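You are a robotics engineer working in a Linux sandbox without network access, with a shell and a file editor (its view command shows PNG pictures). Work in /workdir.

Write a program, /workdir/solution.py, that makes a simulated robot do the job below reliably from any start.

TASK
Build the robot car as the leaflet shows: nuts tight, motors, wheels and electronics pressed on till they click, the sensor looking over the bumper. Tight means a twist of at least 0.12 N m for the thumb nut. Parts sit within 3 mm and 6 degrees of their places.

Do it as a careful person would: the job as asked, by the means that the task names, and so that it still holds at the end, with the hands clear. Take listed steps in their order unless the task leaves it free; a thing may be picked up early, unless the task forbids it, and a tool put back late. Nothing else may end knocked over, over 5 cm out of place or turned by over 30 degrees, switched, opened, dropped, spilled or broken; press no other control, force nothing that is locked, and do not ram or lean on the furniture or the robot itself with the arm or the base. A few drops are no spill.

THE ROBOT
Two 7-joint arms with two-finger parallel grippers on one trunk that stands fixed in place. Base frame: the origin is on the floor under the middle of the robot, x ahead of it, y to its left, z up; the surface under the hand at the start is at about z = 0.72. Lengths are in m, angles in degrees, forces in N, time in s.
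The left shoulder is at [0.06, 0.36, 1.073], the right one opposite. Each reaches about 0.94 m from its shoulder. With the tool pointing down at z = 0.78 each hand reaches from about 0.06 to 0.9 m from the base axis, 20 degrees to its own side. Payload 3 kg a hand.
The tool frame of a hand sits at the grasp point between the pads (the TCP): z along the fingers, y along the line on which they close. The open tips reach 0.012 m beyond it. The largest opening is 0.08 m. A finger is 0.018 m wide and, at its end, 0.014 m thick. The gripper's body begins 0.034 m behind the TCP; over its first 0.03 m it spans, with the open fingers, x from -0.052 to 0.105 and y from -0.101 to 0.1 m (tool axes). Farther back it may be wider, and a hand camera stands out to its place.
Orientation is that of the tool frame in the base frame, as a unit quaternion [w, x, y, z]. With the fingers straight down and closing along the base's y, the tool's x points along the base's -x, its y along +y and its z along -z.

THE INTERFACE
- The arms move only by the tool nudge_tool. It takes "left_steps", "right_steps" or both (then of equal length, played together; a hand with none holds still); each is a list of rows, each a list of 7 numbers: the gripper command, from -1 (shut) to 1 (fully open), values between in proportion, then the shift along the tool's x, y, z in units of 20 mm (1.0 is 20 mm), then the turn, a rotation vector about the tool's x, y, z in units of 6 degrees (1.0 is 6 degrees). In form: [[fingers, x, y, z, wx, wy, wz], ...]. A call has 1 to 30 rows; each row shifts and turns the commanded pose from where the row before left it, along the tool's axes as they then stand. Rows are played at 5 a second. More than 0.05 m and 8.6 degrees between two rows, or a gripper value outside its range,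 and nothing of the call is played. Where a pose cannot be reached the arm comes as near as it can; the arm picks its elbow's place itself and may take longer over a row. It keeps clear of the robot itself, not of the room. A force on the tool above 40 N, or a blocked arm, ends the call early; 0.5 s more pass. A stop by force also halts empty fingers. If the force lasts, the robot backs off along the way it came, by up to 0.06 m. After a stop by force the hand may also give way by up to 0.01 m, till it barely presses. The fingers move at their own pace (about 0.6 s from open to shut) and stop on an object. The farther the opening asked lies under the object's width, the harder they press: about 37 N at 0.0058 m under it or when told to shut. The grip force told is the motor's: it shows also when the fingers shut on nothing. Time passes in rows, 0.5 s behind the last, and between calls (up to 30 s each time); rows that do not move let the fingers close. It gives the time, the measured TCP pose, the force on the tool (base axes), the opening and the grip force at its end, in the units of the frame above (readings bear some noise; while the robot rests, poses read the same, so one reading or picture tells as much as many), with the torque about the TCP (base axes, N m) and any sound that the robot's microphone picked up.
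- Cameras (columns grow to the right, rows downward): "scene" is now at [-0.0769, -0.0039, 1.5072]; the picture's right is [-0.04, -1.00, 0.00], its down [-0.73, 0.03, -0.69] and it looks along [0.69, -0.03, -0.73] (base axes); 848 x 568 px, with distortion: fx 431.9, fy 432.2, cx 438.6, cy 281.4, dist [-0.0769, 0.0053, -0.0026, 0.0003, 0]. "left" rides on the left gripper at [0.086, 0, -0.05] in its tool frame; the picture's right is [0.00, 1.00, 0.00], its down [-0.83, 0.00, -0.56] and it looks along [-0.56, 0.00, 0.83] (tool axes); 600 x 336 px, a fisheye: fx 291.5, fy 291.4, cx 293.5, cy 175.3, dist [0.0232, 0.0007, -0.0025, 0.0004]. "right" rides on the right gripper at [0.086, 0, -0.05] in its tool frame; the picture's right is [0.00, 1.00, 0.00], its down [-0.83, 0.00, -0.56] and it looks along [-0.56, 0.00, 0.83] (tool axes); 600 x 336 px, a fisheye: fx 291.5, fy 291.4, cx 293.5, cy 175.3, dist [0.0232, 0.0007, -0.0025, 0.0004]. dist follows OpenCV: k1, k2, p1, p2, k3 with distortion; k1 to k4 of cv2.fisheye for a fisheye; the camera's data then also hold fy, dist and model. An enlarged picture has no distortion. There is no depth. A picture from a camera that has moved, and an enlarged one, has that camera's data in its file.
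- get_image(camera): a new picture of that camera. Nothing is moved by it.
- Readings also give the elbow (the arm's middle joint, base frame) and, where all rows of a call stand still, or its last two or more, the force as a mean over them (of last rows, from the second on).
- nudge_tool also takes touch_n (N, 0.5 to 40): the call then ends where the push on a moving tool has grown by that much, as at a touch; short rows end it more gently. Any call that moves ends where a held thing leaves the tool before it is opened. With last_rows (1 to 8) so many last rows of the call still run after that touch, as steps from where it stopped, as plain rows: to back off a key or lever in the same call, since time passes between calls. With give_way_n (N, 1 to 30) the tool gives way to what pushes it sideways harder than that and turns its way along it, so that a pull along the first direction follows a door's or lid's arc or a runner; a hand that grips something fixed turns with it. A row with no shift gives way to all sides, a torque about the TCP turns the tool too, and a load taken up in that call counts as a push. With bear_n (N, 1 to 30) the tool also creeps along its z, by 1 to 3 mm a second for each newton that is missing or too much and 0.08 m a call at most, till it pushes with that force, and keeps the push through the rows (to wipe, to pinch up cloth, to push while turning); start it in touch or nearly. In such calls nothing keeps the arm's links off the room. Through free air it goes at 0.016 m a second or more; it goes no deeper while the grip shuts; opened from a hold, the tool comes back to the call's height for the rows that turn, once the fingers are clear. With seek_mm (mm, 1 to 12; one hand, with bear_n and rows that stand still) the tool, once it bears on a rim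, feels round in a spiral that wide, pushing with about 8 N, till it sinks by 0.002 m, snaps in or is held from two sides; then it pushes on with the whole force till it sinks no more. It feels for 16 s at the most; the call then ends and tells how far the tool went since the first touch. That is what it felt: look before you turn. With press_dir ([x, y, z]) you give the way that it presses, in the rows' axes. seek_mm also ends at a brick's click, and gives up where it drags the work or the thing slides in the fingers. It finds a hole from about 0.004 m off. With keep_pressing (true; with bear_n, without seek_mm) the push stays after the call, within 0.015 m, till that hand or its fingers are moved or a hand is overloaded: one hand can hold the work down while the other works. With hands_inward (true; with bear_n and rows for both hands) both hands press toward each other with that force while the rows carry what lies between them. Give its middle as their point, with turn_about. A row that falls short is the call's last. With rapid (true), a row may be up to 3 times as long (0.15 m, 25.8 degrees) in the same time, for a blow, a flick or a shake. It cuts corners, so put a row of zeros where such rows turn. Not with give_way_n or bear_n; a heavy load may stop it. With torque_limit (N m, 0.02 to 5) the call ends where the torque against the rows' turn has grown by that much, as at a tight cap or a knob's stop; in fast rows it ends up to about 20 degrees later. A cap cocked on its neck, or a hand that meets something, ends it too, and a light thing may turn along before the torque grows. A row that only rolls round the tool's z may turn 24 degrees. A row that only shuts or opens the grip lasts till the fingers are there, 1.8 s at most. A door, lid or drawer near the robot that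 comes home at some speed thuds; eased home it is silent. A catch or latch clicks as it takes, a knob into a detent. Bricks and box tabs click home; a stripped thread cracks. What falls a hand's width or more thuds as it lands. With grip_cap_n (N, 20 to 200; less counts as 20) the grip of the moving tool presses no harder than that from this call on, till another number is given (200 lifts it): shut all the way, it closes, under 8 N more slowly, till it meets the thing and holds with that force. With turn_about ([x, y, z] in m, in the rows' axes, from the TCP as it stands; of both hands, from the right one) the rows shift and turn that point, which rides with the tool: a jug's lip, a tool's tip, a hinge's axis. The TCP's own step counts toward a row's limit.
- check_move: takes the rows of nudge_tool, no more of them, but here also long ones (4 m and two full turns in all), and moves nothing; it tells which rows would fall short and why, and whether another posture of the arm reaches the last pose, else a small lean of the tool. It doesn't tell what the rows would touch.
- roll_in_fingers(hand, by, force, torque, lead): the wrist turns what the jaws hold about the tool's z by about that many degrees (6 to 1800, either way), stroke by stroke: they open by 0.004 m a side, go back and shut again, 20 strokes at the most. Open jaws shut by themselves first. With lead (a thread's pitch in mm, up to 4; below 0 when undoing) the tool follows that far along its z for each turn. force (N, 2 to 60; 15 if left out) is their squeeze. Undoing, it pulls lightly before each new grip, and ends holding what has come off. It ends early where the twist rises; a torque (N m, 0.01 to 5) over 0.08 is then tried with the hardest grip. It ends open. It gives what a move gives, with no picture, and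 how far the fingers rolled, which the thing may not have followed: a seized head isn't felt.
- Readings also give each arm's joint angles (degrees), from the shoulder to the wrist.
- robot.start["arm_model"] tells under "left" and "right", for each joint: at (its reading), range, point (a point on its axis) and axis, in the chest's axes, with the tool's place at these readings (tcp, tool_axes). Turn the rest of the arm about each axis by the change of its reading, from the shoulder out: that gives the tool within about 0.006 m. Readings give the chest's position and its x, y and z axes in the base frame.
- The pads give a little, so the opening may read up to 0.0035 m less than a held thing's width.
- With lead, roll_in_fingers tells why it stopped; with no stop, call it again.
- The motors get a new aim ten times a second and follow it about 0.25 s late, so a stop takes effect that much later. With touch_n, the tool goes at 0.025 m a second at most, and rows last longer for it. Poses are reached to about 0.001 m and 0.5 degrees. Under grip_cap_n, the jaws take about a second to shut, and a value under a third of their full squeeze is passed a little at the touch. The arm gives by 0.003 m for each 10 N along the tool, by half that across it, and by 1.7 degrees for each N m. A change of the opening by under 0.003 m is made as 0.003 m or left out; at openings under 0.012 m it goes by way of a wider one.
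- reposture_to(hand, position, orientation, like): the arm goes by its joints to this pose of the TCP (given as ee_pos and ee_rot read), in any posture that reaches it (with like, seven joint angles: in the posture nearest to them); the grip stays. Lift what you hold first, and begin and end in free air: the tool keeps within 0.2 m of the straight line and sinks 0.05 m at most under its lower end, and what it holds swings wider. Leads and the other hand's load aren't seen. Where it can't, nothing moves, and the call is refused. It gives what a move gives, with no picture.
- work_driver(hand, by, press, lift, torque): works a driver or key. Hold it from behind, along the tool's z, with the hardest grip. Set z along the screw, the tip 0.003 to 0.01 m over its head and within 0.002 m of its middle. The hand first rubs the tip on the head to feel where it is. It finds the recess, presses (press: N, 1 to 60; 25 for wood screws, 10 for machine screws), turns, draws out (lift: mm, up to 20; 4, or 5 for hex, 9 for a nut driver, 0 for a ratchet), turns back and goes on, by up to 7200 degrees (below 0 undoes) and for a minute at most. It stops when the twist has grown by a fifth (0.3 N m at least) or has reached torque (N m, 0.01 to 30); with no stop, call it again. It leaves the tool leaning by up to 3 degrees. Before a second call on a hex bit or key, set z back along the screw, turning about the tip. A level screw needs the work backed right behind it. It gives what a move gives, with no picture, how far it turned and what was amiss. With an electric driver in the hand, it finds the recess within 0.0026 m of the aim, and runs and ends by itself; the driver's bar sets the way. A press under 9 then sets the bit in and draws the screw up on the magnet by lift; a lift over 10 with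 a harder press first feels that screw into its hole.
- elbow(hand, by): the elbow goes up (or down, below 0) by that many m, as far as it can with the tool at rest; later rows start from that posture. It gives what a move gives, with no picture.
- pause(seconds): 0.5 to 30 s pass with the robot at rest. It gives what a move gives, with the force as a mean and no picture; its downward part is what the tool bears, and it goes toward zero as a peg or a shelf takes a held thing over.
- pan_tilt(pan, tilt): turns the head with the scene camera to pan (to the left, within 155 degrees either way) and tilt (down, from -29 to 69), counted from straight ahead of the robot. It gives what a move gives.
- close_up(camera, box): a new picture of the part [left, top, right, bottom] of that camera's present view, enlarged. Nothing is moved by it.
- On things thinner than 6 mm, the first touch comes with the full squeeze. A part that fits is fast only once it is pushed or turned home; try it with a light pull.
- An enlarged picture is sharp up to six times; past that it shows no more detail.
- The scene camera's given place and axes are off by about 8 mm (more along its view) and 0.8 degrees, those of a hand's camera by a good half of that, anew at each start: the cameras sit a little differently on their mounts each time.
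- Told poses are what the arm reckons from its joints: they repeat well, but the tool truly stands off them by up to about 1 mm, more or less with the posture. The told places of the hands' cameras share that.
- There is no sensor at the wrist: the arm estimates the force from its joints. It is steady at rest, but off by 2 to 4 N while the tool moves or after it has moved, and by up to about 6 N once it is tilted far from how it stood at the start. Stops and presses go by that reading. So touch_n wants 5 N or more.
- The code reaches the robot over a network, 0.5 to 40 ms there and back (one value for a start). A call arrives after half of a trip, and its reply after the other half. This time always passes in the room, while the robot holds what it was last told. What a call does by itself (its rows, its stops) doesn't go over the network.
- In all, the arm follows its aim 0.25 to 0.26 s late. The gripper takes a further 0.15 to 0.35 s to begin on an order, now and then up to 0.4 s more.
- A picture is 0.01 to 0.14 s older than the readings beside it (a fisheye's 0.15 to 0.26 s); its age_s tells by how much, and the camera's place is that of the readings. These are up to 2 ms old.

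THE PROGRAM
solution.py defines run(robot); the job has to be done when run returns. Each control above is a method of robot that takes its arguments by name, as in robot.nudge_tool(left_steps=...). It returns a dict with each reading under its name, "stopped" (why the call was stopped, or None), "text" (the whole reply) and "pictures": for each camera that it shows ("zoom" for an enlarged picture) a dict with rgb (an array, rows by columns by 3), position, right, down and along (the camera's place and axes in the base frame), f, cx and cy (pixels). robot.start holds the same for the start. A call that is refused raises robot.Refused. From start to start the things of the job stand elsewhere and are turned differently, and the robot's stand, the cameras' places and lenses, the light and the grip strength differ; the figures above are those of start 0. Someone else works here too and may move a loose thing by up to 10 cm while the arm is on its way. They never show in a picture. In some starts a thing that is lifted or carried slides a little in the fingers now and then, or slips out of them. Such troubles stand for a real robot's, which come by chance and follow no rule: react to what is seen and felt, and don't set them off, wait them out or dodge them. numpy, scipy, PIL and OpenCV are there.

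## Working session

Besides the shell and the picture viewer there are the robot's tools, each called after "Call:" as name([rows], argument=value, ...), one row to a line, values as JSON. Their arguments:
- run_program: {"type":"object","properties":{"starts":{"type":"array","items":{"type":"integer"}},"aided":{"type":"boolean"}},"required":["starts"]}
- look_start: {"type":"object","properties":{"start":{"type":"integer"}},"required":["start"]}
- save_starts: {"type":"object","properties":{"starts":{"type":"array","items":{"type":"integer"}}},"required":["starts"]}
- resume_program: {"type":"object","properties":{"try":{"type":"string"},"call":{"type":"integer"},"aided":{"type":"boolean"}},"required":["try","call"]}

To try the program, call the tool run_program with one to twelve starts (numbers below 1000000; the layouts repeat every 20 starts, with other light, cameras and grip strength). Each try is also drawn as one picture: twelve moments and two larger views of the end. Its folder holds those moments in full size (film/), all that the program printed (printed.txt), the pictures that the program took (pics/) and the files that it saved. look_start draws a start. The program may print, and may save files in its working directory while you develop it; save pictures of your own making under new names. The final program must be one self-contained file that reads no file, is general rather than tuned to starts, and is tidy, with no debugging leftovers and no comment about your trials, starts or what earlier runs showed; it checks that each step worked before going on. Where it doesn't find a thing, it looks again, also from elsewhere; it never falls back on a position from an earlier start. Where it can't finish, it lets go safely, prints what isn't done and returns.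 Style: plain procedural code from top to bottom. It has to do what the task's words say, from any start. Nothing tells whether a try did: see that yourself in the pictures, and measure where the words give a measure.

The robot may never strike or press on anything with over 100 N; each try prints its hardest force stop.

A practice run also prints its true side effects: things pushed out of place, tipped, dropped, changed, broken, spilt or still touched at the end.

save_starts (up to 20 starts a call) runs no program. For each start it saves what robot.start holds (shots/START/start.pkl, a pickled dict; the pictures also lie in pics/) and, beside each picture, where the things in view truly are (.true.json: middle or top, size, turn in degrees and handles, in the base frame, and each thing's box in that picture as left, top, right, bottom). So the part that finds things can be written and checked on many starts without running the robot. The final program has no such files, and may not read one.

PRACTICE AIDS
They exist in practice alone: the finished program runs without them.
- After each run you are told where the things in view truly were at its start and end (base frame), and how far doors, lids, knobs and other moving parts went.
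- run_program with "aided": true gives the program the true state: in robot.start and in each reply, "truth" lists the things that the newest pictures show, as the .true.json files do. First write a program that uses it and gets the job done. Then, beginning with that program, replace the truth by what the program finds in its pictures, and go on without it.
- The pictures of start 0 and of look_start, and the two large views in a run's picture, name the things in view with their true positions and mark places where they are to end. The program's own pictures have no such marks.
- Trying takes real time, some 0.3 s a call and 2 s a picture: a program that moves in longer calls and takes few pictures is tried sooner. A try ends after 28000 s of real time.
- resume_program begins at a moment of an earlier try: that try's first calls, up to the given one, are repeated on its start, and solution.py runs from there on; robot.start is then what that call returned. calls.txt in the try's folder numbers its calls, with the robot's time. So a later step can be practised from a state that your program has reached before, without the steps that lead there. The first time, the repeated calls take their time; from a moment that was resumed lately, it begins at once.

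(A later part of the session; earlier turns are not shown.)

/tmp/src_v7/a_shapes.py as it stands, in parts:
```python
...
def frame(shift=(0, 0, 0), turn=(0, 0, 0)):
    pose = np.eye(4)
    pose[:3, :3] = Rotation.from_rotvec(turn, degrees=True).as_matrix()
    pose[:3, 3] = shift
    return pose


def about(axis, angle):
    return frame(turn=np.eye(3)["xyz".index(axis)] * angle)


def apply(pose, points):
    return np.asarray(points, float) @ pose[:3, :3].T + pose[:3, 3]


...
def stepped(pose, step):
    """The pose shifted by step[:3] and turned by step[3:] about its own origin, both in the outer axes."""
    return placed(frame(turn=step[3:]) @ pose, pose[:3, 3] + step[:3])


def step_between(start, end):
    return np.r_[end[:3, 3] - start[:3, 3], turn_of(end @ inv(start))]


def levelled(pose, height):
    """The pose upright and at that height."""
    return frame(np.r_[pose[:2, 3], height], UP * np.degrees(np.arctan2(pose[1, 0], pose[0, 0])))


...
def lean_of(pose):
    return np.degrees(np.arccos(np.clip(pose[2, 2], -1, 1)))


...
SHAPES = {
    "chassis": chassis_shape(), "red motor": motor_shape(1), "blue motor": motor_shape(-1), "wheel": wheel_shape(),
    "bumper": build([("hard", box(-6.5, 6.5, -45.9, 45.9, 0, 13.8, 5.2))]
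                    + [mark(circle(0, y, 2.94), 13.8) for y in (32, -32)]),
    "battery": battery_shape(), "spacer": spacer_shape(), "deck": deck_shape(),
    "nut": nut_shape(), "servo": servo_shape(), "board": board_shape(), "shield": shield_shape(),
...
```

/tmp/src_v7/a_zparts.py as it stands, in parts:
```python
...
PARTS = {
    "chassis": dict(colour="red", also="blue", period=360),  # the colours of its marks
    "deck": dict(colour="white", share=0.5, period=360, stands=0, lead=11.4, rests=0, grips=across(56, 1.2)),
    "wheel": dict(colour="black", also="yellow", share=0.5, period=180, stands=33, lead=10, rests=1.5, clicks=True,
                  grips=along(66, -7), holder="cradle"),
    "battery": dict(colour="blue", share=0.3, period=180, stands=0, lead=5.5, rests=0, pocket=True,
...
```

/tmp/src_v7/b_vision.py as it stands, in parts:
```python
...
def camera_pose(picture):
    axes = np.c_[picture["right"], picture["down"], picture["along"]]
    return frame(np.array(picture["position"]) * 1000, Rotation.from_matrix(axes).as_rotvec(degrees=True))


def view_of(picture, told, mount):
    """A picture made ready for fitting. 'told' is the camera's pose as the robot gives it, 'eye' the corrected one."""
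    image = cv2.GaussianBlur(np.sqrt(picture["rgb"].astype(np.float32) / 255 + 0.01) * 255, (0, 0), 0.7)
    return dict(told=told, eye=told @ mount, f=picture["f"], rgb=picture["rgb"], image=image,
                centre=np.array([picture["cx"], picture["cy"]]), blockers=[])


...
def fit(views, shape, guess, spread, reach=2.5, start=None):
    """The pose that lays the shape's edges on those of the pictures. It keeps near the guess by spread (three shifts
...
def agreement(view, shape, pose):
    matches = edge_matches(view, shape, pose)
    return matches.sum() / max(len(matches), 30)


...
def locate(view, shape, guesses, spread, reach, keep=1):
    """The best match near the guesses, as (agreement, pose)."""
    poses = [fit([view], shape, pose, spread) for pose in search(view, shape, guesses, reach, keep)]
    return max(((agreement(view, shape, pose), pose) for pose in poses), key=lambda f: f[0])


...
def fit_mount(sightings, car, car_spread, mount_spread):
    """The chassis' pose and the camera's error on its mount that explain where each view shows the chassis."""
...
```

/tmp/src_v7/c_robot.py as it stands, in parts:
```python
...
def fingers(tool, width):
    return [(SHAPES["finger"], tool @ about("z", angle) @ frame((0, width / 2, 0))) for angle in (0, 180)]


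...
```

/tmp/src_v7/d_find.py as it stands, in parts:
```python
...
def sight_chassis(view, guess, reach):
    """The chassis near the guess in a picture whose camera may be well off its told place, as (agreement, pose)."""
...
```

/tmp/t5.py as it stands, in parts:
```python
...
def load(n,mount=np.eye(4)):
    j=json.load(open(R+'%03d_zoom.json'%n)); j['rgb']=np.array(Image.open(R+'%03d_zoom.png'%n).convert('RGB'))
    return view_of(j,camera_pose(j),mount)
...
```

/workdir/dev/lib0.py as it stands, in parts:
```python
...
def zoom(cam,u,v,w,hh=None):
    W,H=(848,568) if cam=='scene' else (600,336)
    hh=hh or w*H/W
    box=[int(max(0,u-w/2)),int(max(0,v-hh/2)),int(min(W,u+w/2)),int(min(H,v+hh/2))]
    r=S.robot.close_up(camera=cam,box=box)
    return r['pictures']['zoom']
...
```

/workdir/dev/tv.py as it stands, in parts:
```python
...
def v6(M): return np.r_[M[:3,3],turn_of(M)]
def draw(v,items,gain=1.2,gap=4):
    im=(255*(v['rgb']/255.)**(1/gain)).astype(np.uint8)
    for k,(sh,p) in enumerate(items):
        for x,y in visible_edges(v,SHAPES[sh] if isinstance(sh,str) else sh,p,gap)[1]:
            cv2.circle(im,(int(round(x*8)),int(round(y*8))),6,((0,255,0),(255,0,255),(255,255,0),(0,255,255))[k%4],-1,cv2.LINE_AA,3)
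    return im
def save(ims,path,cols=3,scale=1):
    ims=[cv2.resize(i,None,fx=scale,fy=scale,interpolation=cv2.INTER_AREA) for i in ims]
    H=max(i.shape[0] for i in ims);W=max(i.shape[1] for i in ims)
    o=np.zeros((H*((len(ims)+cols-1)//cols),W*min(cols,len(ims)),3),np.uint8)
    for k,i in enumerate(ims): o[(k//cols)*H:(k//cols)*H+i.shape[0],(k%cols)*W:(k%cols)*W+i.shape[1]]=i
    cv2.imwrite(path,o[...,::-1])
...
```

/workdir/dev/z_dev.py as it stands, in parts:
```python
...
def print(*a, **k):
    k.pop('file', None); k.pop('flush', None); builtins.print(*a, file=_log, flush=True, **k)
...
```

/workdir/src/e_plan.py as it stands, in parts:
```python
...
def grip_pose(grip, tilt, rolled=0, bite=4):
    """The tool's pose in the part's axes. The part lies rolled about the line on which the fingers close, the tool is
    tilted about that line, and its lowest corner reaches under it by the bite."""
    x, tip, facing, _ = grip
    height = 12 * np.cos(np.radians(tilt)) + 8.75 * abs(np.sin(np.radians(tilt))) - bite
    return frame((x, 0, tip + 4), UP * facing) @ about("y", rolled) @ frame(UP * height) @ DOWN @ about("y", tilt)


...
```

```bash
cd /workdir; cat src/b_vision.py; sed -n 1,75p src/d_find.py; grep -n "def stepped" -A12 src/a_shapes.py; sed -n 30,60p dev/tv.py
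```

```text
# ---------------------------------------------------------------- fitting shapes to pictures

def camera_pose(picture):
    axes = np.c_[picture["right"], picture["down"], picture["along"]]
    return frame(np.array(picture["position"]) * 1000, Rotation.from_matrix(axes).as_rotvec(degrees=True))


def view_of(picture, told, mount):
    """A picture made ready for fitting. 'told' is the camera's pose as the robot gives it, 'eye' the corrected one."""
    image = cv2.GaussianBlur(np.sqrt(picture["rgb"].astype(np.float32) / 255 + 0.01) * 255, (0, 0), 0.7)
    return dict(told=told, eye=told @ mount, f=picture["f"], rgb=picture["rgb"], image=image,
                centre=np.array([picture["cx"], picture["cy"]]), blockers=[])


def project(view, points):
    seen = apply(inv(view["eye"]), points)
    return view["centre"] + view["f"] * seen[..., :2] / np.maximum(seen[..., 2:], 1)


def ray_point(view, pixel, height):
    """Where the ray of that pixel meets the level plane at that height."""
    ray = view["eye"][:3, :3] @ np.r_[(pixel - view["centre"]) / view["f"], 1]
    return view["eye"][:3, 3] + ray * (height - view["eye"][2, 3]) / ray[2]


def in_picture(view, pixels):
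    return ((pixels > 4) & (pixels < np.array(view["image"].shape[1::-1]) - 5)).all(1)


def pixel_size(view, shape, pose):
    return max(apply(inv(view["eye"]) @ pose, shape["middle"])[2], 30) / view["f"]


def hidden(shape, eye, points, grow):
    rays = points - eye
    length = norm(rays, axis=1)
    result = np.zeros(len(points), bool)
    off_axis = norm(np.cross(rays, shape["middle"] - eye), axis=1) / length
    near = np.nonzero(off_axis < shape["radius"] + 2)[0]
    for planes in shape["solids"] if len(near) else ():
        slope = rays[near] @ planes[:, :3].T + 1e-9
        hit = -(planes[:, :3] @ eye + planes[:, 3] - grow) / slope
        entry, leave = np.where(slope < 0, hit, -np.inf).max(1), np.where(slope > 0, hit, np.inf).min(1)
        result[near] |= (entry < leave) & (entry * length[near] < length[near] - 0.25) & (leave > 0)
    return result


def visible_edges(view, shape, pose, spacing=4.0):
    """Points on the edges that the view should show: where they are, their pixels and the edges' normals there."""
    eye = apply(inv(pose), view["eye"][:3, 3])
    first, second = (((eye - shape["a"]) * face).sum(1) > 0 for face in shape["faces"])
    shown = (first != second) | (first & second & shape["crease"])
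    a, b = shape["a"][shown], shape["b"][shown]
    span = project(view, apply(pose, b)) - project(view, apply(pose, a))
    lengths = np.clip(norm(span, axis=1), 1e-6, 2000)
    ends = np.r_[0, np.cumsum(lengths)]
    stops = np.arange(spacing / 2, ends[-1], spacing)
    edge = np.searchsorted(ends, stops) - 1
    local = a[edge] + (b - a)[edge] * ((stops - ends[edge]) / lengths[edge])[:, None]
    points = apply(pose, local)
    pixels = project(view, points)
    keep = in_picture(view, pixels)
    raised = local + (shape["faces"][0] * (shape["faces"][0] == shape["faces"][1]).all(1)[:, None])[shown][edge]
    keep[keep] = ~hidden(shape, eye, raised[keep], -0.05)
    for other, where, grow in view["blockers"]:
        back = inv(where)
        keep[keep] = ~hidden(other, apply(back, view["eye"][:3, 3]), apply(back, points[keep]), grow)
    normals = span[edge[keep]][:, ::-1] * (-1, 1)
    return points[keep], pixels[keep], normals / (norm(normals, axis=1)[:, None] + 1e-9)


def nearest_edges(image, pixels, normals, reach):
    """For each point, how far along its normal the picture's best edge lies, and how strong that is."""
    steps = np.arange(-reach - 1.5, reach + 1.51, 0.5)
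    profile = 0
    for aside in (-1.5, 0, 1.5):
        at = (pixels + aside * normals[:, ::-1] * (1, -1))[:, None] + steps[None, :, None] * normals[:, None]
        profile += cv2.remap(image, at.astype(np.float32), None, cv2.INTER_LINEAR, borderMode=cv2.BORDER_REPLICATE) / 3
    slope, steps = norm(profile[:, 4:] - profile[:, :-4], axis=2), steps[3:-3]
    before, here, after = slope[:, :-2], slope[:, 1:-1], slope[:, 2:]
    merit = ((here >= before) & (here > after)) * here / (here + 15) * np.exp(-0.5 * (steps / reach) ** 2)
    best = np.arange(len(pixels)), merit.argmax(1)
    fine = 0.25 * (before - after)[best] / np.minimum((before - 2 * here + after)[best], -1e-6)
    found = merit[best] > 0
    return np.where(found, steps[best[1]] + fine, 0), np.where(found, here[best], 0)


def edge_equations(view, shape, pose, reach):
    """Weighted least-squares rows that tie a small step of the pose to the edges found within reach pixels."""
    points, pixels, normals = visible_edges(view, shape, pose)
    if len(points) < 8:
        return np.zeros((0, 6)), np.zeros(0)
    offsets, strength = nearest_edges(view["image"], pixels, normals, reach)
    seen = apply(inv(view["eye"]), points)
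    pull = np.c_[normals, -(normals * seen[:, :2]).sum(1) / seen[:, 2]] * (view["f"] / seen[:, 2:])
    pull = pull @ view["eye"][:3, :3].T
    noise = np.hypot(0.5, 0.15 / pixel_size(view, shape, pose)) * np.sqrt(max(len(points) / 60, 1))
    weight = np.clip(strength / 15, 0, 1) / np.sqrt(1 + (3 * offsets / reach) ** 2) / noise
    return np.c_[pull, np.radians(np.cross(points - pose[:3, 3], pull))] * weight[:, None], offsets * weight


def fit(views, shape, guess, spread, reach=2.5, start=None):
    """The pose that lays the shape's edges on those of the pictures. It keeps near the guess by spread (three shifts
    and three turns) and looks for edges up to reach mm away."""
    pose = guess if start is None else start
    stiffness = np.diag(1 / np.array(spread, float))
    for distance in np.geomspace(reach, min(reach, 0.5), 7):
        parts = [edge_equations(view, shape, pose, max(distance / pixel_size(view, shape, pose), 2)) for view in views]
        rows = np.vstack([p[0] for p in parts] + [stiffness])
        wanted = np.concatenate([p[1] for p in parts] + [stiffness @ step_between(pose, guess)])
        pose = stepped(pose, np.linalg.lstsq(rows, wanted, rcond=None)[0])
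    return pose


def edge_maps(image):
    """How clearly each pixel is an edge, from 0 to 255, for twelve directions of the edge's normal."""
    right, down = (cv2.Sobel(image, cv2.CV_32F, *order, scale=0.25) for order in ((1, 0), (0, 1)))
    xx, xy, yy = (cv2.GaussianBlur(pair.sum(2), (0, 0), 0.8) for pair in (right * right, right * down, down * down))
    noise = float(np.sqrt(np.median(xx + yy)))
    maps = []
    for angle in np.arange(12) * np.pi / 12:
        c, s = float(np.cos(angle)), float(np.sin(angle))
        slope = np.maximum(c * c * xx + 2 * c * s * xy + s * s * yy, 0)
        clear = np.maximum(np.sqrt(slope) - 2 * np.sqrt(np.maximum(xx + yy - slope, 0)) - 0.5 * noise, 0)
        maps.append(cv2.convertScaleAbs(clear / (clear + 2 * noise + 2), alpha=255))
    return np.array(maps)


def direction_bins(normals):
    return np.round(np.arctan2(normals[:, 1], normals[:, 0]) * 12 / np.pi).astype(int) % 12


def shrunk(view, scale):
    """The view at a lower resolution, with its edge maps."""
    scale = min(1.0, 2 ** (np.round(2 * np.log2(scale)) / 2))
    sizes = view.setdefault("sizes", {})
    if scale not in sizes:
        image = cv2.resize(view["image"], None, fx=scale, fy=scale, interpolation=cv2.INTER_AREA)
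        sizes[scale] = dict(image=image, maps=edge_maps(image))
    return dict(view, f=view["f"] * scale, centre=(view["centre"] + 0.5) * scale - 0.5, **sizes[scale])


def edge_matches(view, shape, pose):
    """How clearly the picture shows each bit of the shape's edges at that pose, from 0 to 1."""
    small = shrunk(view, pixel_size(view, shape, pose) / 0.3)
    _, pixels, normals = visible_edges(small, shape, pose, 2.0)
    columns, rows = np.round(pixels).astype(int).T
    return small["maps"][direction_bins(normals), rows, columns] / 255


def agreement(view, shape, pose):
    matches = edge_matches(view, shape, pose)
    return matches.sum() / max(len(matches), 30)


def search(view, shape, guesses, reach, keep=1):
    """Slides each guessed pose over the picture by up to reach mm; the best few, moved level to where they match."""
    small = shrunk(view, pixel_size(view, shape, guesses[0]) / max(shape["radius"] / 50, 0.5))
    limit = int(reach / pixel_size(small, shape, guesses[0])) + 1
    maps = np.pad(small["maps"], ((0, 0), (limit, limit), (limit, limit)))
    windows = np.lib.stride_tricks.sliding_window_view(maps, (2 * limit + 1,) * 2, (1, 2))
    found = []
    for pose in guesses:
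        _, pixels, normals = visible_edges(small, shape, pose)
        columns, rows = np.round(pixels).astype(int).T
        votes = cv2.GaussianBlur(windows[direction_bins(normals), rows, columns].sum(0, np.float32), (0, 0), 0.7)
        shift = np.array(np.unravel_index(votes.argmax(), votes.shape))[::-1] - limit
        middle = apply(pose, shape["middle"])
        moved = ray_point(small, project(small, middle) + shift, middle[2]) - middle
        found.append((votes.max() / (len(pixels) + 10), frame(moved) @ pose))
    return [pose for _, pose in sorted(found, key=lambda f: -f[0])[:keep]]


def locate(view, shape, guesses, spread, reach, keep=1):
    """The best match near the guesses, as (agreement, pose)."""
    poses = [fit([view], shape, pose, spread) for pose in search(view, shape, guesses, reach, keep)]
    return max(((agreement(view, shape, pose), pose) for pose in poses), key=lambda f: f[0])


def best_fit(views, shape, guess, spread, starts):
    """Of the fits from those starts, the one that agrees best with all views, as (agreement, pose)."""
    found = []
    for pose in starts:
        for reach in (2.5, 1):
            pose = fit(views, shape, placed(guess, np.r_[pose[:2, 3], guess[2, 3]]), spread, reach, pose)
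        found.append((np.mean([agreement(view, shape, pose) for view in views]), pose))
    return max(found, key=lambda f: f[0])


def fit_mount(sightings, car, car_spread, mount_spread):
    """The chassis' pose and the camera's error on its mount that explain where each view shows the chassis."""
    sure = [np.linalg.qr(edge_equations(view, SHAPES["chassis"], seen, 2)[0], "r") for view, seen in sightings]

    def misfit(x):
        pose, mount = stepped(car, x[:6]), frame(x[6:9], x[9:])
        misses = [weight @ step_between(seen, view["eye"] @ inv(view["told"] @ mount) @ pose)
                  for weight, (view, seen) in zip(sure, sightings)]
        return np.concatenate(misses + [x / np.r_[car_spread, mount_spread]])

    x = least_squares(misfit, least_squares(misfit, np.zeros(12)).x, loss="soft_l1", f_scale=3).x
    return stepped(car, x[:6]), frame(x[6:9], x[9:])


# ---------------------------------------------------------------- finding the car and the parts

SHOWN = 0.35  # the least agreement at which a head picture counts as showing a part

# Ranges of hue, saturation and value once the picture is balanced so that the mat has MAT_COLOUR.
MAT_COLOUR = np.array([85, 125, 170], np.float32)
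COLOURS = {
    "orange": ((4, 28), (0.55, 1), (110, 999)), "yellow": ((52, 105), (0.22, 1), (80, 999)),
    "brass": ((33, 52), (0.5, 1), (80, 999)), "black": ((0, 360), (0, 1), (0, 84)),
    "blue": ((212, 238), (0.62, 1), (50, 999)), "white": ((0, 360), (0, 0.3), (110, 999)),
    "green": ((125, 185), (0.22, 1), (20, 130)), "purple": ((250, 325), (0.15, 1), (15, 110)),
    "red": ((0, 12), (0.55, 1), (100, 999)), "mat": ((195, 222), (0.3, 0.62), (60, 999)),
    "plate": ((6, 28), (0.4, 1), (60, 999)), "wood": ((28, 50), (0.2, 0.5), (90, 999)),
}


def colour_mask(view, colour):
    """The pixels of that colour, once the camera's flattening of highlights and its colour cast are taken out."""
    if "hsv" not in view:
        rgb = cv2.GaussianBlur(view["rgb"].astype(np.float32), (0, 0), 1)
        rgb /= (1 - (rgb / 263) ** 6) ** (1 / 6)
        bluish = (rgb[..., 2] > 1.15 * rgb[..., 0] + 5) & (rgb[..., 1] > 60)
        mat = np.median(rgb[bluish], axis=0) if bluish.mean() > 0.01 else MAT_COLOUR
        view["hsv"] = cv2.cvtColor(rgb * MAT_COLOUR / mat, cv2.COLOR_RGB2HSV)
    return cv2.inRange(view["hsv"], *np.array(COLOURS[colour], float).T.copy()) > 0


def silhouette(view, shape, pose):
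    mask = np.zeros(view["image"].shape[:2], np.uint8)
    pixels = project(view, apply(pose, np.vstack(shape["corners"]))).round().astype(np.int32)
    for piece in np.split(pixels, np.cumsum([len(corners) for corners in shape["corners"][:-1]], dtype=int)):
        cv2.fillConvexPoly(mask, cv2.convexHull(piece), 1)
    return mask > 0


def colour_spots(mask, size, count):
    """The pixels round which the mask is densest for a thing of that radius in pixels, best first."""
    scale = min(1.0, 5 / size)
    small = cv2.resize(mask.astype(np.float32), None, fx=scale, fy=scale, interpolation=cv2.INTER_AREA)
    dense = cv2.GaussianBlur(small, (0, 0), 0.45 * size * scale) - cv2.GaussianBlur(small, (0, 0), 1.1 * size * scale)
    rows, columns = np.nonzero((dense > 0.015) & (dense == cv2.dilate(dense, np.ones((5, 5)))))
    order = np.argsort(-dense[rows, columns])[:count]
    return (np.c_[columns, rows][order] + 0.5) / scale - 0.5


def headings(kind):
    """Turns about the upright, close enough together for the search."""
    return [about("z", angle) for angle in np.arange(0, PARTS[kind]["period"], 6)]


def sight_chassis(view, guess, reach):
    """The chassis near the guess in a picture whose camera may be well off its told place, as (agreement, pose)."""
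    shape, spread = SHAPES["chassis"], (20, 20, 20, 1, 1, 3)
    for depth, turns in ((6, (-3, 0, 3)), (2, (0,))):
        flat = levelled(guess, guess[2, 3])
        guesses = [stepped(flat, (0, 0, k * depth, 0, 0, turn)) for k in range(-4, 5) for turn in turns]
        guess = fit([view], shape, locate(view, shape, guesses, spread, reach, 3)[1], spread)
    return agreement(view, shape, guess), guess


def find_chassis():
    """The chassis as the head camera sees it; the head looks about if it has to."""
    pan, tilt = now["head"]
    for aside in (0, 35, -35):
        if aside:
            call("pan_tilt", pan=pan + aside, tilt=tilt)
        wide = now["wide"]["scene"] = call("get_image", camera="scene")["pictures"]["scene"]
        whole = view_of(wide, camera_pose(wide), np.eye(4))
        for spot in colour_spots(colour_mask(whole, "orange"), 30, 3):
            middle = frame(ray_point(whole, spot, mat_height() + PLATE_OVER_MAT))
            view = snap("scene", apply(middle, box(-110, 110, -110, 110, 0, 1)), 25)
            rough = search(view, SHAPES["chassis"], [middle @ turn for turn in headings("chassis")], 50)[0]
            match, pose = max((sight_chassis(view, rough @ about("z", a), 35) for a in (0, 180)), key=lambda f: f[0])
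70:def stepped(pose, step):
71-    """The pose shifted by step[:3] and turned by step[3:] about its own origin, both in the outer axes."""
72-    return placed(frame(turn=step[3:]) @ pose, pose[:3, 3] + step[:3])
73-
74-
75-def step_between(start, end):
76-    return np.r_[end[:3, 3] - start[:3, 3], turn_of(end @ inv(start))]
77-
78-
79-def levelled(pose, height):
80-    """The pose upright and at that height."""
81-    return frame(np.r_[pose[:2, 3], height], UP * np.degrees(np.arctan2(pose[1, 0], pose[0, 0])))
82-
            v=view_of(dict(rgb=l['rgb'],f=l['f'],cx=l['centre'][0],cy=l['centre'][1]),l['told'],np.eye(4))
            v.update(eye=l['eye'],tag=l['tag'],tool=l['tool'],width=l['width'],fits=l['fits'],camera=l['camera'],file=f,blockers=[(SHAPES[k],p,g) for k,p,g in l['blockers']]); out.append(v)
    return out
def tune(make,params,groups,spread=(3,3,3,2,2,2),steps=(.4,.2,.1)):
    """groups: list of [views,pose]; coordinate descent on edge residuals"""
    def cost(p):
        sh=make(**p); c=0
        for g in groups:
            pose=fit(g[0],sh,g[1],spread,.6,g[1])
            for v in g[0]:
                _,px,n=visible_edges(v,sh,pose); ps=pixel_size(v,sh,pose); o,s=nearest_edges(v['image'],px,n,max(1/ps,2))
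                c-=np.mean(s/(s+8)*np.exp(-.5*(o*ps/.25)**2))
        return c/sum(len(g[0]) for g in groups)
    best=cost(params); print(round(best,3))
    for st in steps:
        for k in params:
            for d in (st,-st):
                while True:
                    q=dict(params,**{k:params[k]+d}); c=cost(q)
                    if c>=best-1e-4: break
                    best,params=c,q
        for g in groups: g[1]=fit(g[0],make(**params),g[1],spread,1,g[1])
        print(round(best,3),{k:round(x,2) for k,x in params.items()},flush=True)
    return params
```

```bash
cd /workdir; python - <<'EOF'
import glob,re,numpy as np,collections
n=collections.Counter(); 
for f in sorted(glob.glob('runs/*/log.txt')):
    run=f.split('/')[1]
    if int(run[:3])<20: continue
    for l in open(f):
        m=re.match(r'\s+held (.*?) \[(.*?)\] \[(.*?)\] (.*)',l)
        if m:
            v=np.array(m[2].split(),float); n[m[1]]+=1
            if np.linalg.norm(v[:3])>2.2 or np.linalg.norm(v[3:])>3.5: print(run,m[1],v.round(1),m[3],m[4])
print(n)
EOF
ls runs/*/ov/*.pkl | awk -F/ '{print $2}' | uniq -c | tail -20; sed -n 75,135p src/d_find.py
```

```text
029_start71 nut [ 0.2 -0.3  0.1  0.2  4.4 -0.1] 0.56 w16.8 
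035_start76 battery [-2.2  7.5  9.2 -0.6 -6.2  0.3] 0.23 w36.2 
035_start76 battery [ 0.7 -6.2 -3.6 -0.2 12.3 -0.4] 0.5 w36.2 
039_start78 wheel [ 1.3 -0.1  6.6  0.   3.1  0.4] 0.75 w64.1 
039_start78 battery [ 0.1  0.2  3.5 -0.5 -0.8  0. ] 0.74 w36.0 
042_start1006 wheel [ 0.1 -0.   3.3 -0.1 -1.7 -0.3] 0.68 w64.5 
042_start1006 board [-0.1  0.1  3.   0.2  0.8 -0.2] 0.39 w46.9 
043_start1005 deck [ 0.  -0.1  5.9 -0.  -1.2  0.2] 0.5 w54.9 
043_start1006 spacer [ 1.4 -0.1 -2.6  0.9 -0.1  0. ] 0.61 w11.6 
044_start1002 nut [-0.1 -0.2  2.5 -0.   0.2 -0. ] 0.44 w16.6 
Counter({'spacer': 164, 'nut': 125, 'wheel': 83, 'red motor': 47, 'blue motor': 43, 'deck': 41, 'shield': 40, 'bumper': 38, 'servo': 37, 'board': 36, 'battery': 35, 'sensor': 33})
      1 021_start8
      2 022_start8
      1 023_start8
      4 026_start8
     20 027_start64
     20 027_start67
     20 027_start69
     20 027_start70
     15 028_start64
      6 029_start71
      1 029_start72
     16 039_start73
     16 039_start78
      2 040_start78
     20 042_start1000
     20 042_start1005
     20 042_start1006
     20 042_start1016
     20 044_start1002
     20 044_start1012
            match, pose = max((sight_chassis(view, rough @ about("z", a), 35) for a in (0, 180)), key=lambda f: f[0])
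            if match > 0.4:
                return view, pose
    raise Trouble("the chassis was not found")


def calibrate_hand(hand, car):
    """Looks at the chassis from several sides to learn how the camera sits. Gives the chassis' pose."""
    side, ahead, sightings = SIDE[hand], frame(car[:3, 3]), []
    for x, y, z, yaw in ((-70, 20, 170, 0), (-70, 120, 150, 0), (20, 70, 150, -80), (-10, 40, 160, -140),
                         (-70, -30, 160, 40), (-70, -90, 150, 0), (-120, 10, 115, 0)):
        travel(hand, within_reach(hand, ahead @ frame((x, y * side, z), (0, 0, yaw * side)) @ DOWN))
        view = look(hand, apply(car, SHAPES["chassis"]["points"]), margin=15 if sightings else 45)
        match, seen = sight_chassis(view, car, 30 if sightings else 50)
        if match > 0.4:
            car = car if sightings else levelled(seen, seen[2, 3])
            sightings.append((view, seen))
    if len(sightings) < 5:
        raise Trouble(f"the {hand} camera did not see the chassis well enough")
    car, now["mount"][hand] = fit_mount(sightings, car, (20, 20, 1, 0.1, 0.1, 5), (8, 8, 8, 0.6, 0.6, 0.6))
    return car


def feel_plate(hand, car):
    """The height of the chassis' plate by a light touch. Upright views leave it open how high a camera sits."""
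    over = placed(DOWN, apply(car, (8, 0, 12)))
    now["opening"][hand] = 20
    travel(hand, lifted(over, 30))
    touched = move(hand, lifted(over, -28), pace=2, touch_n=6)["stopped"]
    if touched:
        press(hand, -UP, 4)
    height = now["tool"][hand][2, 3] - 12
    withdraw(hand)
    if not touched or abs(height - car[2, 3]) > 24:
        raise Trouble(f"the {hand} hand did not feel the chassis")
    return height


def find_mat(car):
    """The mat under the chassis, with its x ahead."""
    height = car[2, 3] - PLATE_OVER_MAT
    view = snap("scene", box(-260, 260, -420, 420, 0, 1) + np.r_[car[:2, 3], height], 0)
    mask = cv2.morphologyEx(colour_mask(view, "mat").astype(np.uint8), cv2.MORPH_OPEN, np.ones((7, 7)))
    for contour in cv2.findContours(mask, cv2.RETR_EXTERNAL, cv2.CHAIN_APPROX_SIMPLE)[0]:
        rim = [ray_point(view, pixel, height)[:2] for pixel in cv2.convexHull(contour)[:, 0]]
        middle, size, angle = cv2.minAreaRect(np.float32(rim))
        if np.allclose(sorted(size), (MAT[1] - MAT[0], MAT[3] - MAT[2]), atol=25):
            return frame((*middle, height), UP * ((angle + 45) % 90 - 45))
    raise Trouble("the mat was not found")


def calibrate():
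    """Brings the three cameras and both arms to agree on where the chassis is."""
    park_both()
    view, seen = find_chassis()
    near, far = sorted(HANDS, key=lambda hand: stretch(hand, placed(DOWN, seen[:3, 3])))
    cars = {far: calibrate_hand(far, seen)}
    cars[near] = calibrate_hand(near, cars[far])
    height = feel_plate(near, cars[near])
    for hand, lens in now["lens"].items():
        now["mount"][hand] = inv(lens) @ frame(UP * (cars[hand][2, 3] - height)) @ lens @ now["mount"][hand]
```

```bash
cd /workdir; cat > /tmp/h1.py <<'EOF'
exec(open('/workdir/dev/tv.py').read())
import json
from PIL import Image
def pic(run,n):
    d=json.load(open(f'/workdir/runs/{run}/pics/{n}.json')); d['rgb']=np.array(Image.open(f'/workdir/runs/{run}/pics/{n}.png').convert('RGB')); return d
run='046_start1049'
lens=frame((86,0,-50))@np.array([[0,-.83,-.56,0],[1,0,0,0],[0,-.56,.83,0],[0,0,0,1.]])
lens=frame(lens[:3,3],Rotation.from_matrix(lens[:3,:3]).as_rotvec(degrees=True))
def view(n,mount=np.eye(4)):
    v=view_of(pic(run,f'{n}_zoom'),lens,mount); v['blockers']=[(*f,0.8) for f in fingers(np.eye(4),11.4)]; return v
sh=SHAPES['spacer']; nominal=inv(grip_pose((0,12,90,12.2),5))
v=view(277)
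g=[stepped(nominal,(0,0,z,0,0,0)) for z in range(-8,9,2)]
m,p=locate(v,sh,g,(5,5,5,.5,.5,.5),10,4); print(m,step_between(nominal,p))
shift=frame(nominal[:3,3]-p[:3,3]); mount=inv(lens)@shift@lens
ims=[]
def held_logic(v,pose):
    held=fit([v],sh,pose,(0.5,0.5,0.3,0.5,1,0.5),1.5)
    guesses=[stepped(pose,(0,0,z,0,lean,0)) for z in range(-3,10,2) for lean in range(-12,13,3)]
    match,slid=locate(v,sh,guesses,(2,0.5,2,0.5,3,0.5),6,4)
    print('held',round(agreement(v,sh,held),2),step_between(pose,held),'slid',round(match,2),step_between(pose,slid))
    return held,slid
for n in (265,267,277,286):
    v=view(n,mount); h,s=held_logic(v,nominal); ims.append(draw(v,[(sh,h),(sh,s)],1.6))
save(ims,'/tmp/s.png',4,0.6)
EOF
python /tmp/h1.py
```

```text
0.5307284957778733 [-14.83   2.71   1.33   0.34   1.68   0.03]
held 0.5 [0.18 0.18 0.14 0.54 3.04 0.03] slid 0.56 [ 5.36  0.39 -1.98  0.53  5.1   0.05]
held 0.42 [ 0.08  0.14 -0.01  0.54  1.31  0.04] slid 0.48 [ 5.37  0.34 -2.03  0.38  4.48  0.02]
held 0.47 [0.29 0.09 0.16 0.51 3.01 0.04] slid 0.52 [0.48 0.1  1.67 0.36 8.25 0.  ]
held 0.46 [0.29 0.08 0.17 0.59 2.94 0.03] slid 0.51 [1.7  0.11 1.17 0.34 8.63 0.  ]
```

View /tmp/s.png

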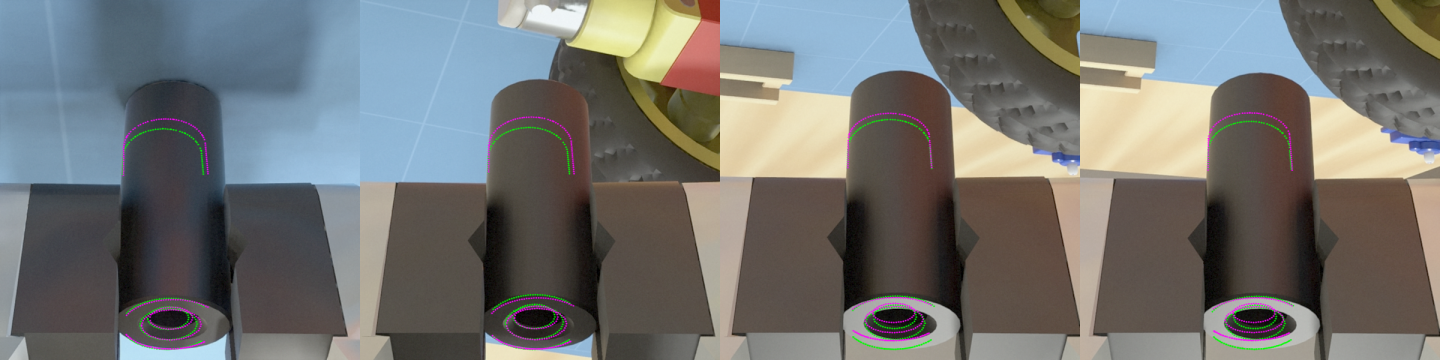

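```bash
cd /workdir; cat > /tmp/h0.py <<'EOF'
exec(open('/workdir/dev/tv.py').read())
import json
from PIL import Image
def pic(run,n):
    d=json.load(open(f'/workdir/runs/{run}/pics/{n}.json')); d['rgb']=np.array(Image.open(f'/workdir/runs/{run}/pics/{n}.png').convert('RGB')); return d
lens=frame((86,0,-50))@np.array([[0,-.8286,-.56,0],[1,0,0,0],[0,-.56,.8286,0],[0,0,0,1.]])
lens=frame(lens[:3,3],Rotation.from_matrix(lens[:3,:3]).as_rotvec(degrees=True))
def zooms(run): return sorted((os.path.basename(f)[:-5] for f in glob.glob(f'/workdir/runs/{run}/pics/*zoom.json')),key=lambda s:int(s.split('_')[0]))
def calib(run,names,c):
    car=frame((*c,768)); S=[]
    for n in names:
        p=pic(run,n); v=view_of(p,camera_pose(p),np.eye(4)); m,seen=sight_chassis(v,car,30)
        if m>.4: S.append((v,seen))
    car,mount=fit_mount(S,car,(20,20,.2,.1,.1,5),(8,8,8,.6,.6,.6))
    return mount,car,len(S)
EOF
cat > /tmp/h1.py <<'EOF'
exec(open('/tmp/h0.py').read())
run='046_start1049'; Zs=zooms(run); print(Zs[:16])
mount,car,k=calib(run,Zs[8:15],(731,-110)); print(v6(mount),v6(car),k)
def view(n,mount=np.eye(4)):
    v=view_of(pic(run,f'{n}_zoom'),lens,mount); v['blockers']=[(*f,0.8) for f in fingers(np.eye(4),11.4)]; return v
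sh=SHAPES['spacer']; nominal=inv(grip_pose((0,12,90,12.2),5))
p=pic(run,'265_zoom'); tool=camera_pose(p)@inv(lens); print(v6(tool), v6(tool@nominal), lean_of(tool@nominal))
if lean_of(tool@nominal)>3: nominal=inv(grip_pose((0,12,90,12.2),-5))
ims=[]
def held_logic(v,pose):
    held=fit([v],sh,pose,(0.5,0.5,0.3,0.5,1,0.5),1.5)
    guesses=[stepped(pose,(0,0,z,0,lean,0)) for z in range(-3,10,2) for lean in range(-12,13,3)]
    match,slid=locate(v,sh,guesses,(2,0.5,2,0.5,3,0.5),6,4)
    print('held',round(agreement(v,sh,held),2),step_between(pose,held),'slid',round(match,2),step_between(pose,slid))
    return held,slid
for n in (265,267,277,286):
    v=view(n,mount); h,s=held_logic(v,nominal); ims.append(draw(v,[(sh,h),(sh,s)],1.6))
save(ims,'/tmp/s.png',4,0.6)
EOF
python /tmp/h1.py
```

```text
['005_zoom', '008_zoom', '010_zoom', '013_zoom', '015_zoom', '018_zoom', '020_zoom', '023_zoom', '027_zoom', '030_zoom', '032_zoom', '035_zoom', '038_zoom', '040_zoom', '043_zoom', '051_zoom']
[-3.64 -1.81 11.11  0.41 -0.01 -0.24] [ 731.82 -110.76  768.02    0.03    0.01    0.11] 7
[ 693.56   18.79  768.11 -124.26  125.36    5.55] [693.52  23.06 743.77   9.95   0.12  -0.51] 9.953491553576304
held 0.32 [ 1.22  0.07 -0.23 -0.1   2.1  -0.03] slid 0.69 [-0.35  0.24  2.31 -1.56  0.26  0.21]
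held 0.36 [ 1.63  0.1  -0.35 -0.06  2.57 -0.02] slid 0.69 [ 3.05  0.07  0.4  -0.1  19.57 -0.01]
held 0.46 [ 1.34  0.03  0.62 -0.26  3.28  0.01] slid 0.67 [-2.95  0.21  4.75 -0.76  3.93  0.15]
held 0.49 [ 1.36  0.    0.66 -0.27  3.74  0.01] slid 0.75 [-1.01  0.14  2.62 -1.26 -0.24  0.21]
```

View /tmp/s.png

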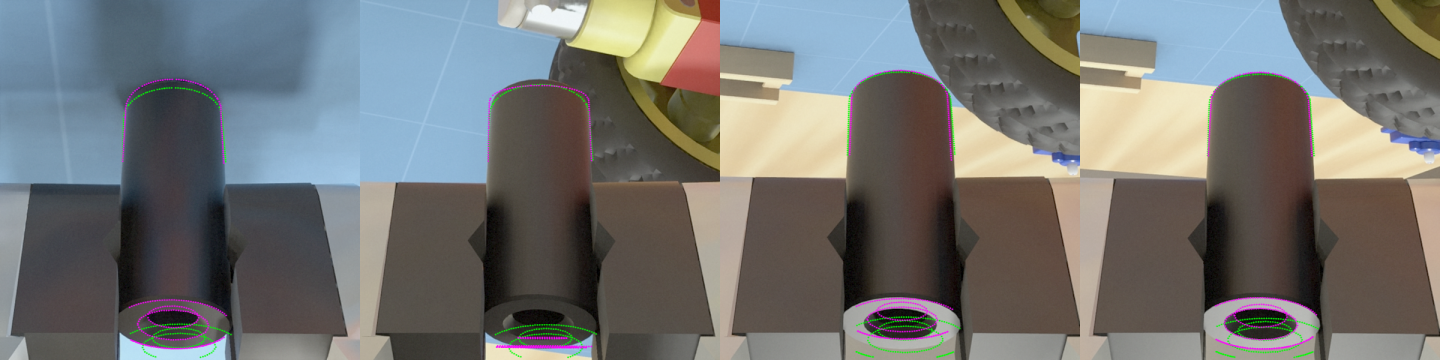

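```bash
cd /workdir; nproc; cat > /tmp/h2.py <<'EOF'
exec(open('/tmp/h0.py').read())
from multiprocessing import Pool
def cases(f):
    out=[]
    for l in pickle.load(open(f,'rb')):
        if l['tool'] is None or len(l['fits'])!=1: continue
        kind,p=list(l['fits'].items())[0]
        if kind not in PARTS or norm(p[:3,3])>100 or norm(l['eye'][:3,3])>150: continue
        v=view_of(dict(rgb=l['rgb'],f=l['f'],cx=l['centre'][0],cy=l['centre'][1]),l['told'],np.eye(4))
        v.update(eye=l['eye'],blockers=[(SHAPES[k],q,g) for k,q,g in l['blockers']])
        sh=SHAPES[kind]; W=l['tool']@p; mid=apply(W,sh['middle'])
        if lean_of(W)>25: continue
        U=levelled(W,0); U=frame(mid-apply(U,sh['middle']))@U; prior=inv(l['tool'])@U
        m,truth=locate(v,sh,[stepped(prior,(0,0,z,0,0,0)) for z in range(-8,9,2)],(3,.5,3,.5,.5,.5),6,6)
        out.append(dict(file=f,tag=l['tag'],kind=kind,truth=truth,m=m,eye=l['eye'],rgb=l['rgb'],f=l['f'],centre=l['centre'],blockers=[(k,q,g) for k,q,g in l['blockers']]))
    return out
if __name__=='__main__':
    fs=sorted(f for f in glob.glob('runs/*/ov/*.pkl') if int(f[5:8])>=27)
    with Pool(4) as P: R=[c for r in P.map(cases,fs) for c in r]
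    pickle.dump(R,open('/tmp/held.pkl','wb'))
    import collections
    for k in PARTS:
        ms=[c['m'] for c in R if c['kind']==k]
        if ms: print(k,len(ms),np.percentile(ms,[0,10,50,100]))
EOF
time python /tmp/h2.py
```

```text
2
deck 25 [0.56 0.56 0.61 0.7 ]
wheel 52 [0.59 0.62 0.68 0.75]
battery 25 [0.58 0.65 0.72 0.78]
board 31 [0.28 0.35 0.41 0.72]
shield 28 [0.38 0.4  0.52 0.62]
bumper 28 [0.49 0.52 0.63 0.82]
red motor 28 [0.63 0.65 0.69 0.76]
blue motor 26 [0.56 0.59 0.63 0.78]
servo 29 [0.37 0.38 0.46 0.57]
sensor 29 [0.34 0.41 0.67 0.8 ]
spacer 102 [0.38 0.48 0.61 0.76]
nut 85 [0.29 0.37 0.48 0.66]
real	2m59.801s
user	5m37.979s
sys	0m6.254s
```

```bash
cd /workdir; cat > /tmp/h3.py <<'EOF'
exec(open('/tmp/h0.py').read())
from multiprocessing import Pool
def old(view,shape,pose):
    held = fit([view], shape, pose, (0.5, 0.5, 0.3, 0.5, 1, 0.5), 1.5)
    guesses = [stepped(pose, (0, 0, z, 0, lean, 0)) for z in range(-3, 10, 2) for lean in range(-12, 13, 3)]
    match, slid = locate(view, shape, guesses, (2, 0.5, 2, 0.5, 3, 0.5), 6, 4)
    doubt = 0.04 + 0.01 * norm(step_between(held, slid)[:3])
    return slid if match > max(agreement(view, shape, held) + doubt, 0.3) else held
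def new(view,shape,pose,L=6,w=1):
    held = fit([view], shape, pose, (0.5, 0.5, 0.3, 0.5, 1, 0.5), 1.5)
    guesses = [stepped(pose, (0, 0, z, 0, lean, 0)) for z in range(-3, 10, 2) for lean in range(-L, L+1, 3)]
    match, slid = locate(view, shape, guesses, (2, 0.5, 2, 0.5, 3, 0.5), 6, 4)
    doubt = 0.04 + 0.01 * norm(step_between(held, slid)*(1,1,1,w,w,w))
    return slid if match > max(agreement(view, shape, held) + doubt, 0.3) else held
def new2(view,shape,pose): return new(view,shape,pose,3,1)
def new3(view,shape,pose): return new(view,shape,pose,12,1.5)
SL={'none':np.eye(4),'z3':frame((0,0,3)),'z7':frame((1,0,6.6))@about('y',3),'l8':about('y',8),'l-8':about('y',-8)}
LOG=dict(old=old,new=new,new2=new2,new3=new3)
def one(c):
    v=view_of(dict(rgb=c['rgb'],f=c['f'],cx=c['centre'][0],cy=c['centre'][1]),np.eye(4),np.eye(4))
    v.update(eye=c['eye'],blockers=[(SHAPES[k],q,g) for k,q,g in c['blockers']]); sh=SHAPES[c['kind']]
    return c['kind'],c['tag'],{(s,n):step_between(c['truth'],f(v,sh,inv(M)@c['truth'])) for s,M in SL.items() for n,f in LOG.items()}
if __name__=='__main__':
    R=pickle.load(open('/tmp/held.pkl','rb'))
    R=[c for i,c in enumerate(R) if i%(2 if c['kind']=='spacer' else 5)==1]
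    with Pool(2) as P: O=P.map(one,R,1)
    pickle.dump(O,open('/tmp/h3.pkl','wb'))
    for s in SL:
      for n in LOG:
        print(s,n,end=': ')
        for k in PARTS:
            E=np.array([o[2][s,n] for o in O if o[0]==k])
            if len(E): print(f"{k[:4]} {((norm(E[:,:3],axis=1)>1.8)|(norm(E[:,3:],axis=1)>4)).sum()}/{len(E)}",end=' ')
        print()
EOF
time python /tmp/h3.py
```

```text
Still running in the background as job /tmp/bash_jobs.1000/6da4fb0f893a (pid 19532).
```

```bash
cat /tmp/bash_jobs.1000/6da4fb0f893a/stdout
```

```text
none old: deck 0/4 whee 0/10 batt 0/4 boar 0/5 shie 0/7 bump 0/8 red  0/5 blue 0/5 serv 0/8 sens 0/4 spac 0/51 nut 0/16 
none new: deck 0/4 whee 0/10 batt 0/4 boar 0/5 shie 0/7 bump 0/8 red  0/5 blue 0/5 serv 0/8 sens 0/4 spac 0/51 nut 0/16 
none new2: deck 0/4 whee 0/10 batt 0/4 boar 0/5 shie 0/7 bump 0/8 red  0/5 blue 0/5 serv 0/8 sens 0/4 spac 0/51 nut 0/16 
none new3: deck 0/4 whee 0/10 batt 0/4 boar 0/5 shie 0/7 bump 0/8 red  0/5 blue 0/5 serv 0/8 sens 0/4 spac 0/51 nut 0/16 
z3 old: deck 0/4 whee 0/10 batt 0/4 boar 1/5 shie 1/7 bump 2/8 red  0/5 blue 0/5 serv 3/8 sens 0/4 spac 3/51 nut 0/16 
z3 new: deck 0/4 whee 0/10 batt 0/4 boar 0/5 shie 0/7 bump 2/8 red  0/5 blue 0/5 serv 2/8 sens 0/4 spac 0/51 nut 0/16 
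z3 new2: deck 0/4 whee 0/10 batt 0/4 boar 0/5 shie 0/7 bump 0/8 red  0/5 blue 0/5 serv 2/8 sens 0/4 spac 0/51 nut 0/16 
z3 new3: deck 0/4 whee 0/10 batt 0/4 boar 1/5 shie 1/7 bump 3/8 red  0/5 blue 0/5 serv 3/8 sens 0/4 spac 3/51 nut 0/16 
z7 old: deck 2/4 whee 0/10 batt 0/4 boar 1/5 shie 1/7 bump 1/8 red  0/5 blue 0/5 serv 2/8 sens 0/4 spac 2/51 nut 0/16 
z7 new: deck 2/4 whee 0/10 batt 0/4 boar 1/5 shie 0/7 bump 0/8 red  0/5 blue 0/5 serv 2/8 sens 0/4 spac 0/51 nut 0/16 
z7 new2: deck 2/4 whee 0/10 batt 0/4 boar 1/5 shie 0/7 bump 0/8 red  0/5 blue 0/5 serv 2/8 sens 0/4 spac 0/51 nut 0/16 
z7 new3: deck 2/4 whee 0/10 batt 0/4 boar 1/5 shie 1/7 bump 1/8 red  0/5 blue 0/5 serv 2/8 sens 0/4 spac 2/51 nut 0/16 
l8 old: deck 2/4 whee 0/10 batt 0/4 boar 1/5 shie 2/7 bump 1/8 red  0/5 blue 1/5 serv 2/8 sens 0/4 spac 2/51 nut 1/16 
l8 new: deck 1/4 whee 0/10 batt 0/4 boar 1/5 shie 1/7 bump 1/8 red  2/5 blue 2/5 serv 2/8 sens 1/4 spac 2/51 nut 1/16 
l8 new2: deck 3/4 whee 2/10 batt 3/4 boar 3/5 shie 6/7 bump 1/8 red  2/5 blue 2/5 serv 4/8 sens 1/4 spac 2/51 nut 1/16 
l8 new3: deck 2/4 whee 0/10 batt 0/4 boar 1/5 shie 4/7 bump 1/8 red  3/5 blue 2/5 serv 2/8 sens 2/4 spac 2/51 nut 1/16 
l-8 old: deck 4/4 whee 0/10 batt 0/4 boar 1/5 shie 5/7 bump 1/8 red  0/5 blue 0/5 serv 7/8 sens 2/4 spac 11/51 nut 0/16 
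l-8 new: deck 4/4 whee 0/10 batt 0/4 boar 1/5 shie 5/7 bump 1/8 red  1/5 blue 1/5 serv 8/8 sens 2/4 spac 14/51 nut 0/16 
l-8 new2: deck 4/4 whee 2/10 batt 3/4 boar 5/5 shie 7/7 bump 5/8 red  1/5 blue 1/5 serv 8/8 sens 1/4 spac 14/51 nut 0/16 
l-8 new3: deck 4/4 whee 0/10 batt 0/4 boar 1/5 shie 5/7 bump 1/8 red  1/5 blue 2/5 serv 8/8 sens 2/4 spac 17/51 nut 0/16 
```

```bash
cd /workdir; cat > /tmp/h4.py <<'EOF'
__name__='x'
exec(open('/tmp/h3.py').read())
run='046_start1049'; Zs=zooms(run)
mount,car,k=calib(run,Zs[8:15],(731,-110))
def view(n):
    v=view_of(pic(run,f'{n}_zoom'),lens,mount); v['blockers']=[(*f,0.8) for f in fingers(np.eye(4),11.4)]; return v
sh=SHAPES['spacer']; nominal=inv(grip_pose((0,12,90,12.2),-5))
m,truth=locate(view(286),sh,[stepped(nominal,(0,0,z,0,0,0)) for z in range(-6,7,2)],(3,.5,3,.5,.5,.5),6,6); print(m,step_between(nominal,truth))
rng=np.random.default_rng(0)
for n in (265,267,277):
  v=view(n); print(n,'true agreement',agreement(v,sh,truth))
  for name in ('old','new','new2'):
    E=[step_between(truth,LOG[name](v,sh,stepped(truth,rng.normal(size=6)*(.7,.1,.7,.3,.7,0)-(0,0,z,0,0,0)))) for z in (0,0,0,0,0,0,0,0,3,3,6,6)]
    print('  ',name,[f"{norm(e[:3]):.1f}/{e[4]:.0f}" for e in E])
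EOF
python /tmp/h4.py
```

```text
0.746471696023042 [-1.04  0.14  2.65 -1.25 -0.15  0.15]
265 true agreement 0.6764477884176928
   old ['0.5/0', '0.9/0', '0.7/0', '0.7/0', '0.9/0', '0.5/0', '0.4/0', '0.8/0', '0.8/0', '0.7/0', '0.7/0', '0.8/0']
   new ['0.7/0', '0.6/0', '0.3/0', '0.7/0', '0.9/0', '0.5/0', '0.7/0', '0.7/0', '0.7/0', '0.7/0', '0.7/0', '0.7/0']
   new2 ['0.7/0', '0.7/0', '0.9/0', '0.7/0', '0.7/0', '0.9/0', '0.5/0', '0.5/0', '0.7/0', '0.7/0', '0.8/0', '0.8/0']
267 true agreement 0.6185424458800862
   old ['0.2/0', '0.1/0', '0.2/0', '0.1/0', '4.9/20', '0.2/0', '0.1/1', '0.2/0', '0.1/0', '0.2/0', '4.5/20', '4.4/20']
   new ['0.2/0', '0.1/0', '0.2/0', '0.1/0', '0.1/0', '0.2/0', '0.2/0', '0.1/0', '0.2/0', '0.2/0', '0.1/0', '0.1/0']
   new2 ['0.4/0', '0.2/0', '0.4/0', '0.3/0', '0.2/0', '0.2/0', '0.2/0', '0.1/0', '0.3/0', '0.1/0', '0.1/0', '0.2/0']
277 true agreement 0.731643375582277
   old ['0.2/-0', '0.1/0', '0.3/-0', '1.2/3', '0.1/-0', '0.3/-0', '0.1/-0', '0.1/-0', '2.9/4', '0.1/-0', '0.1/-0', '0.1/-0']
   new ['0.2/0', '0.1/-0', '0.7/0', '0.2/0', '0.1/-0', '0.4/-0', '1.7/3', '0.2/0', '0.1/-0', '0.1/-0', '0.1/-0', '0.1/-0']
   new2 ['0.1/0', '0.1/-0', '0.1/-0', '0.3/-0', '0.1/-0', '0.3/-0', '0.1/-0', '0.1/-0', '0.1/-0', '0.1/-0', '0.1/-0', '0.1/-0']
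```

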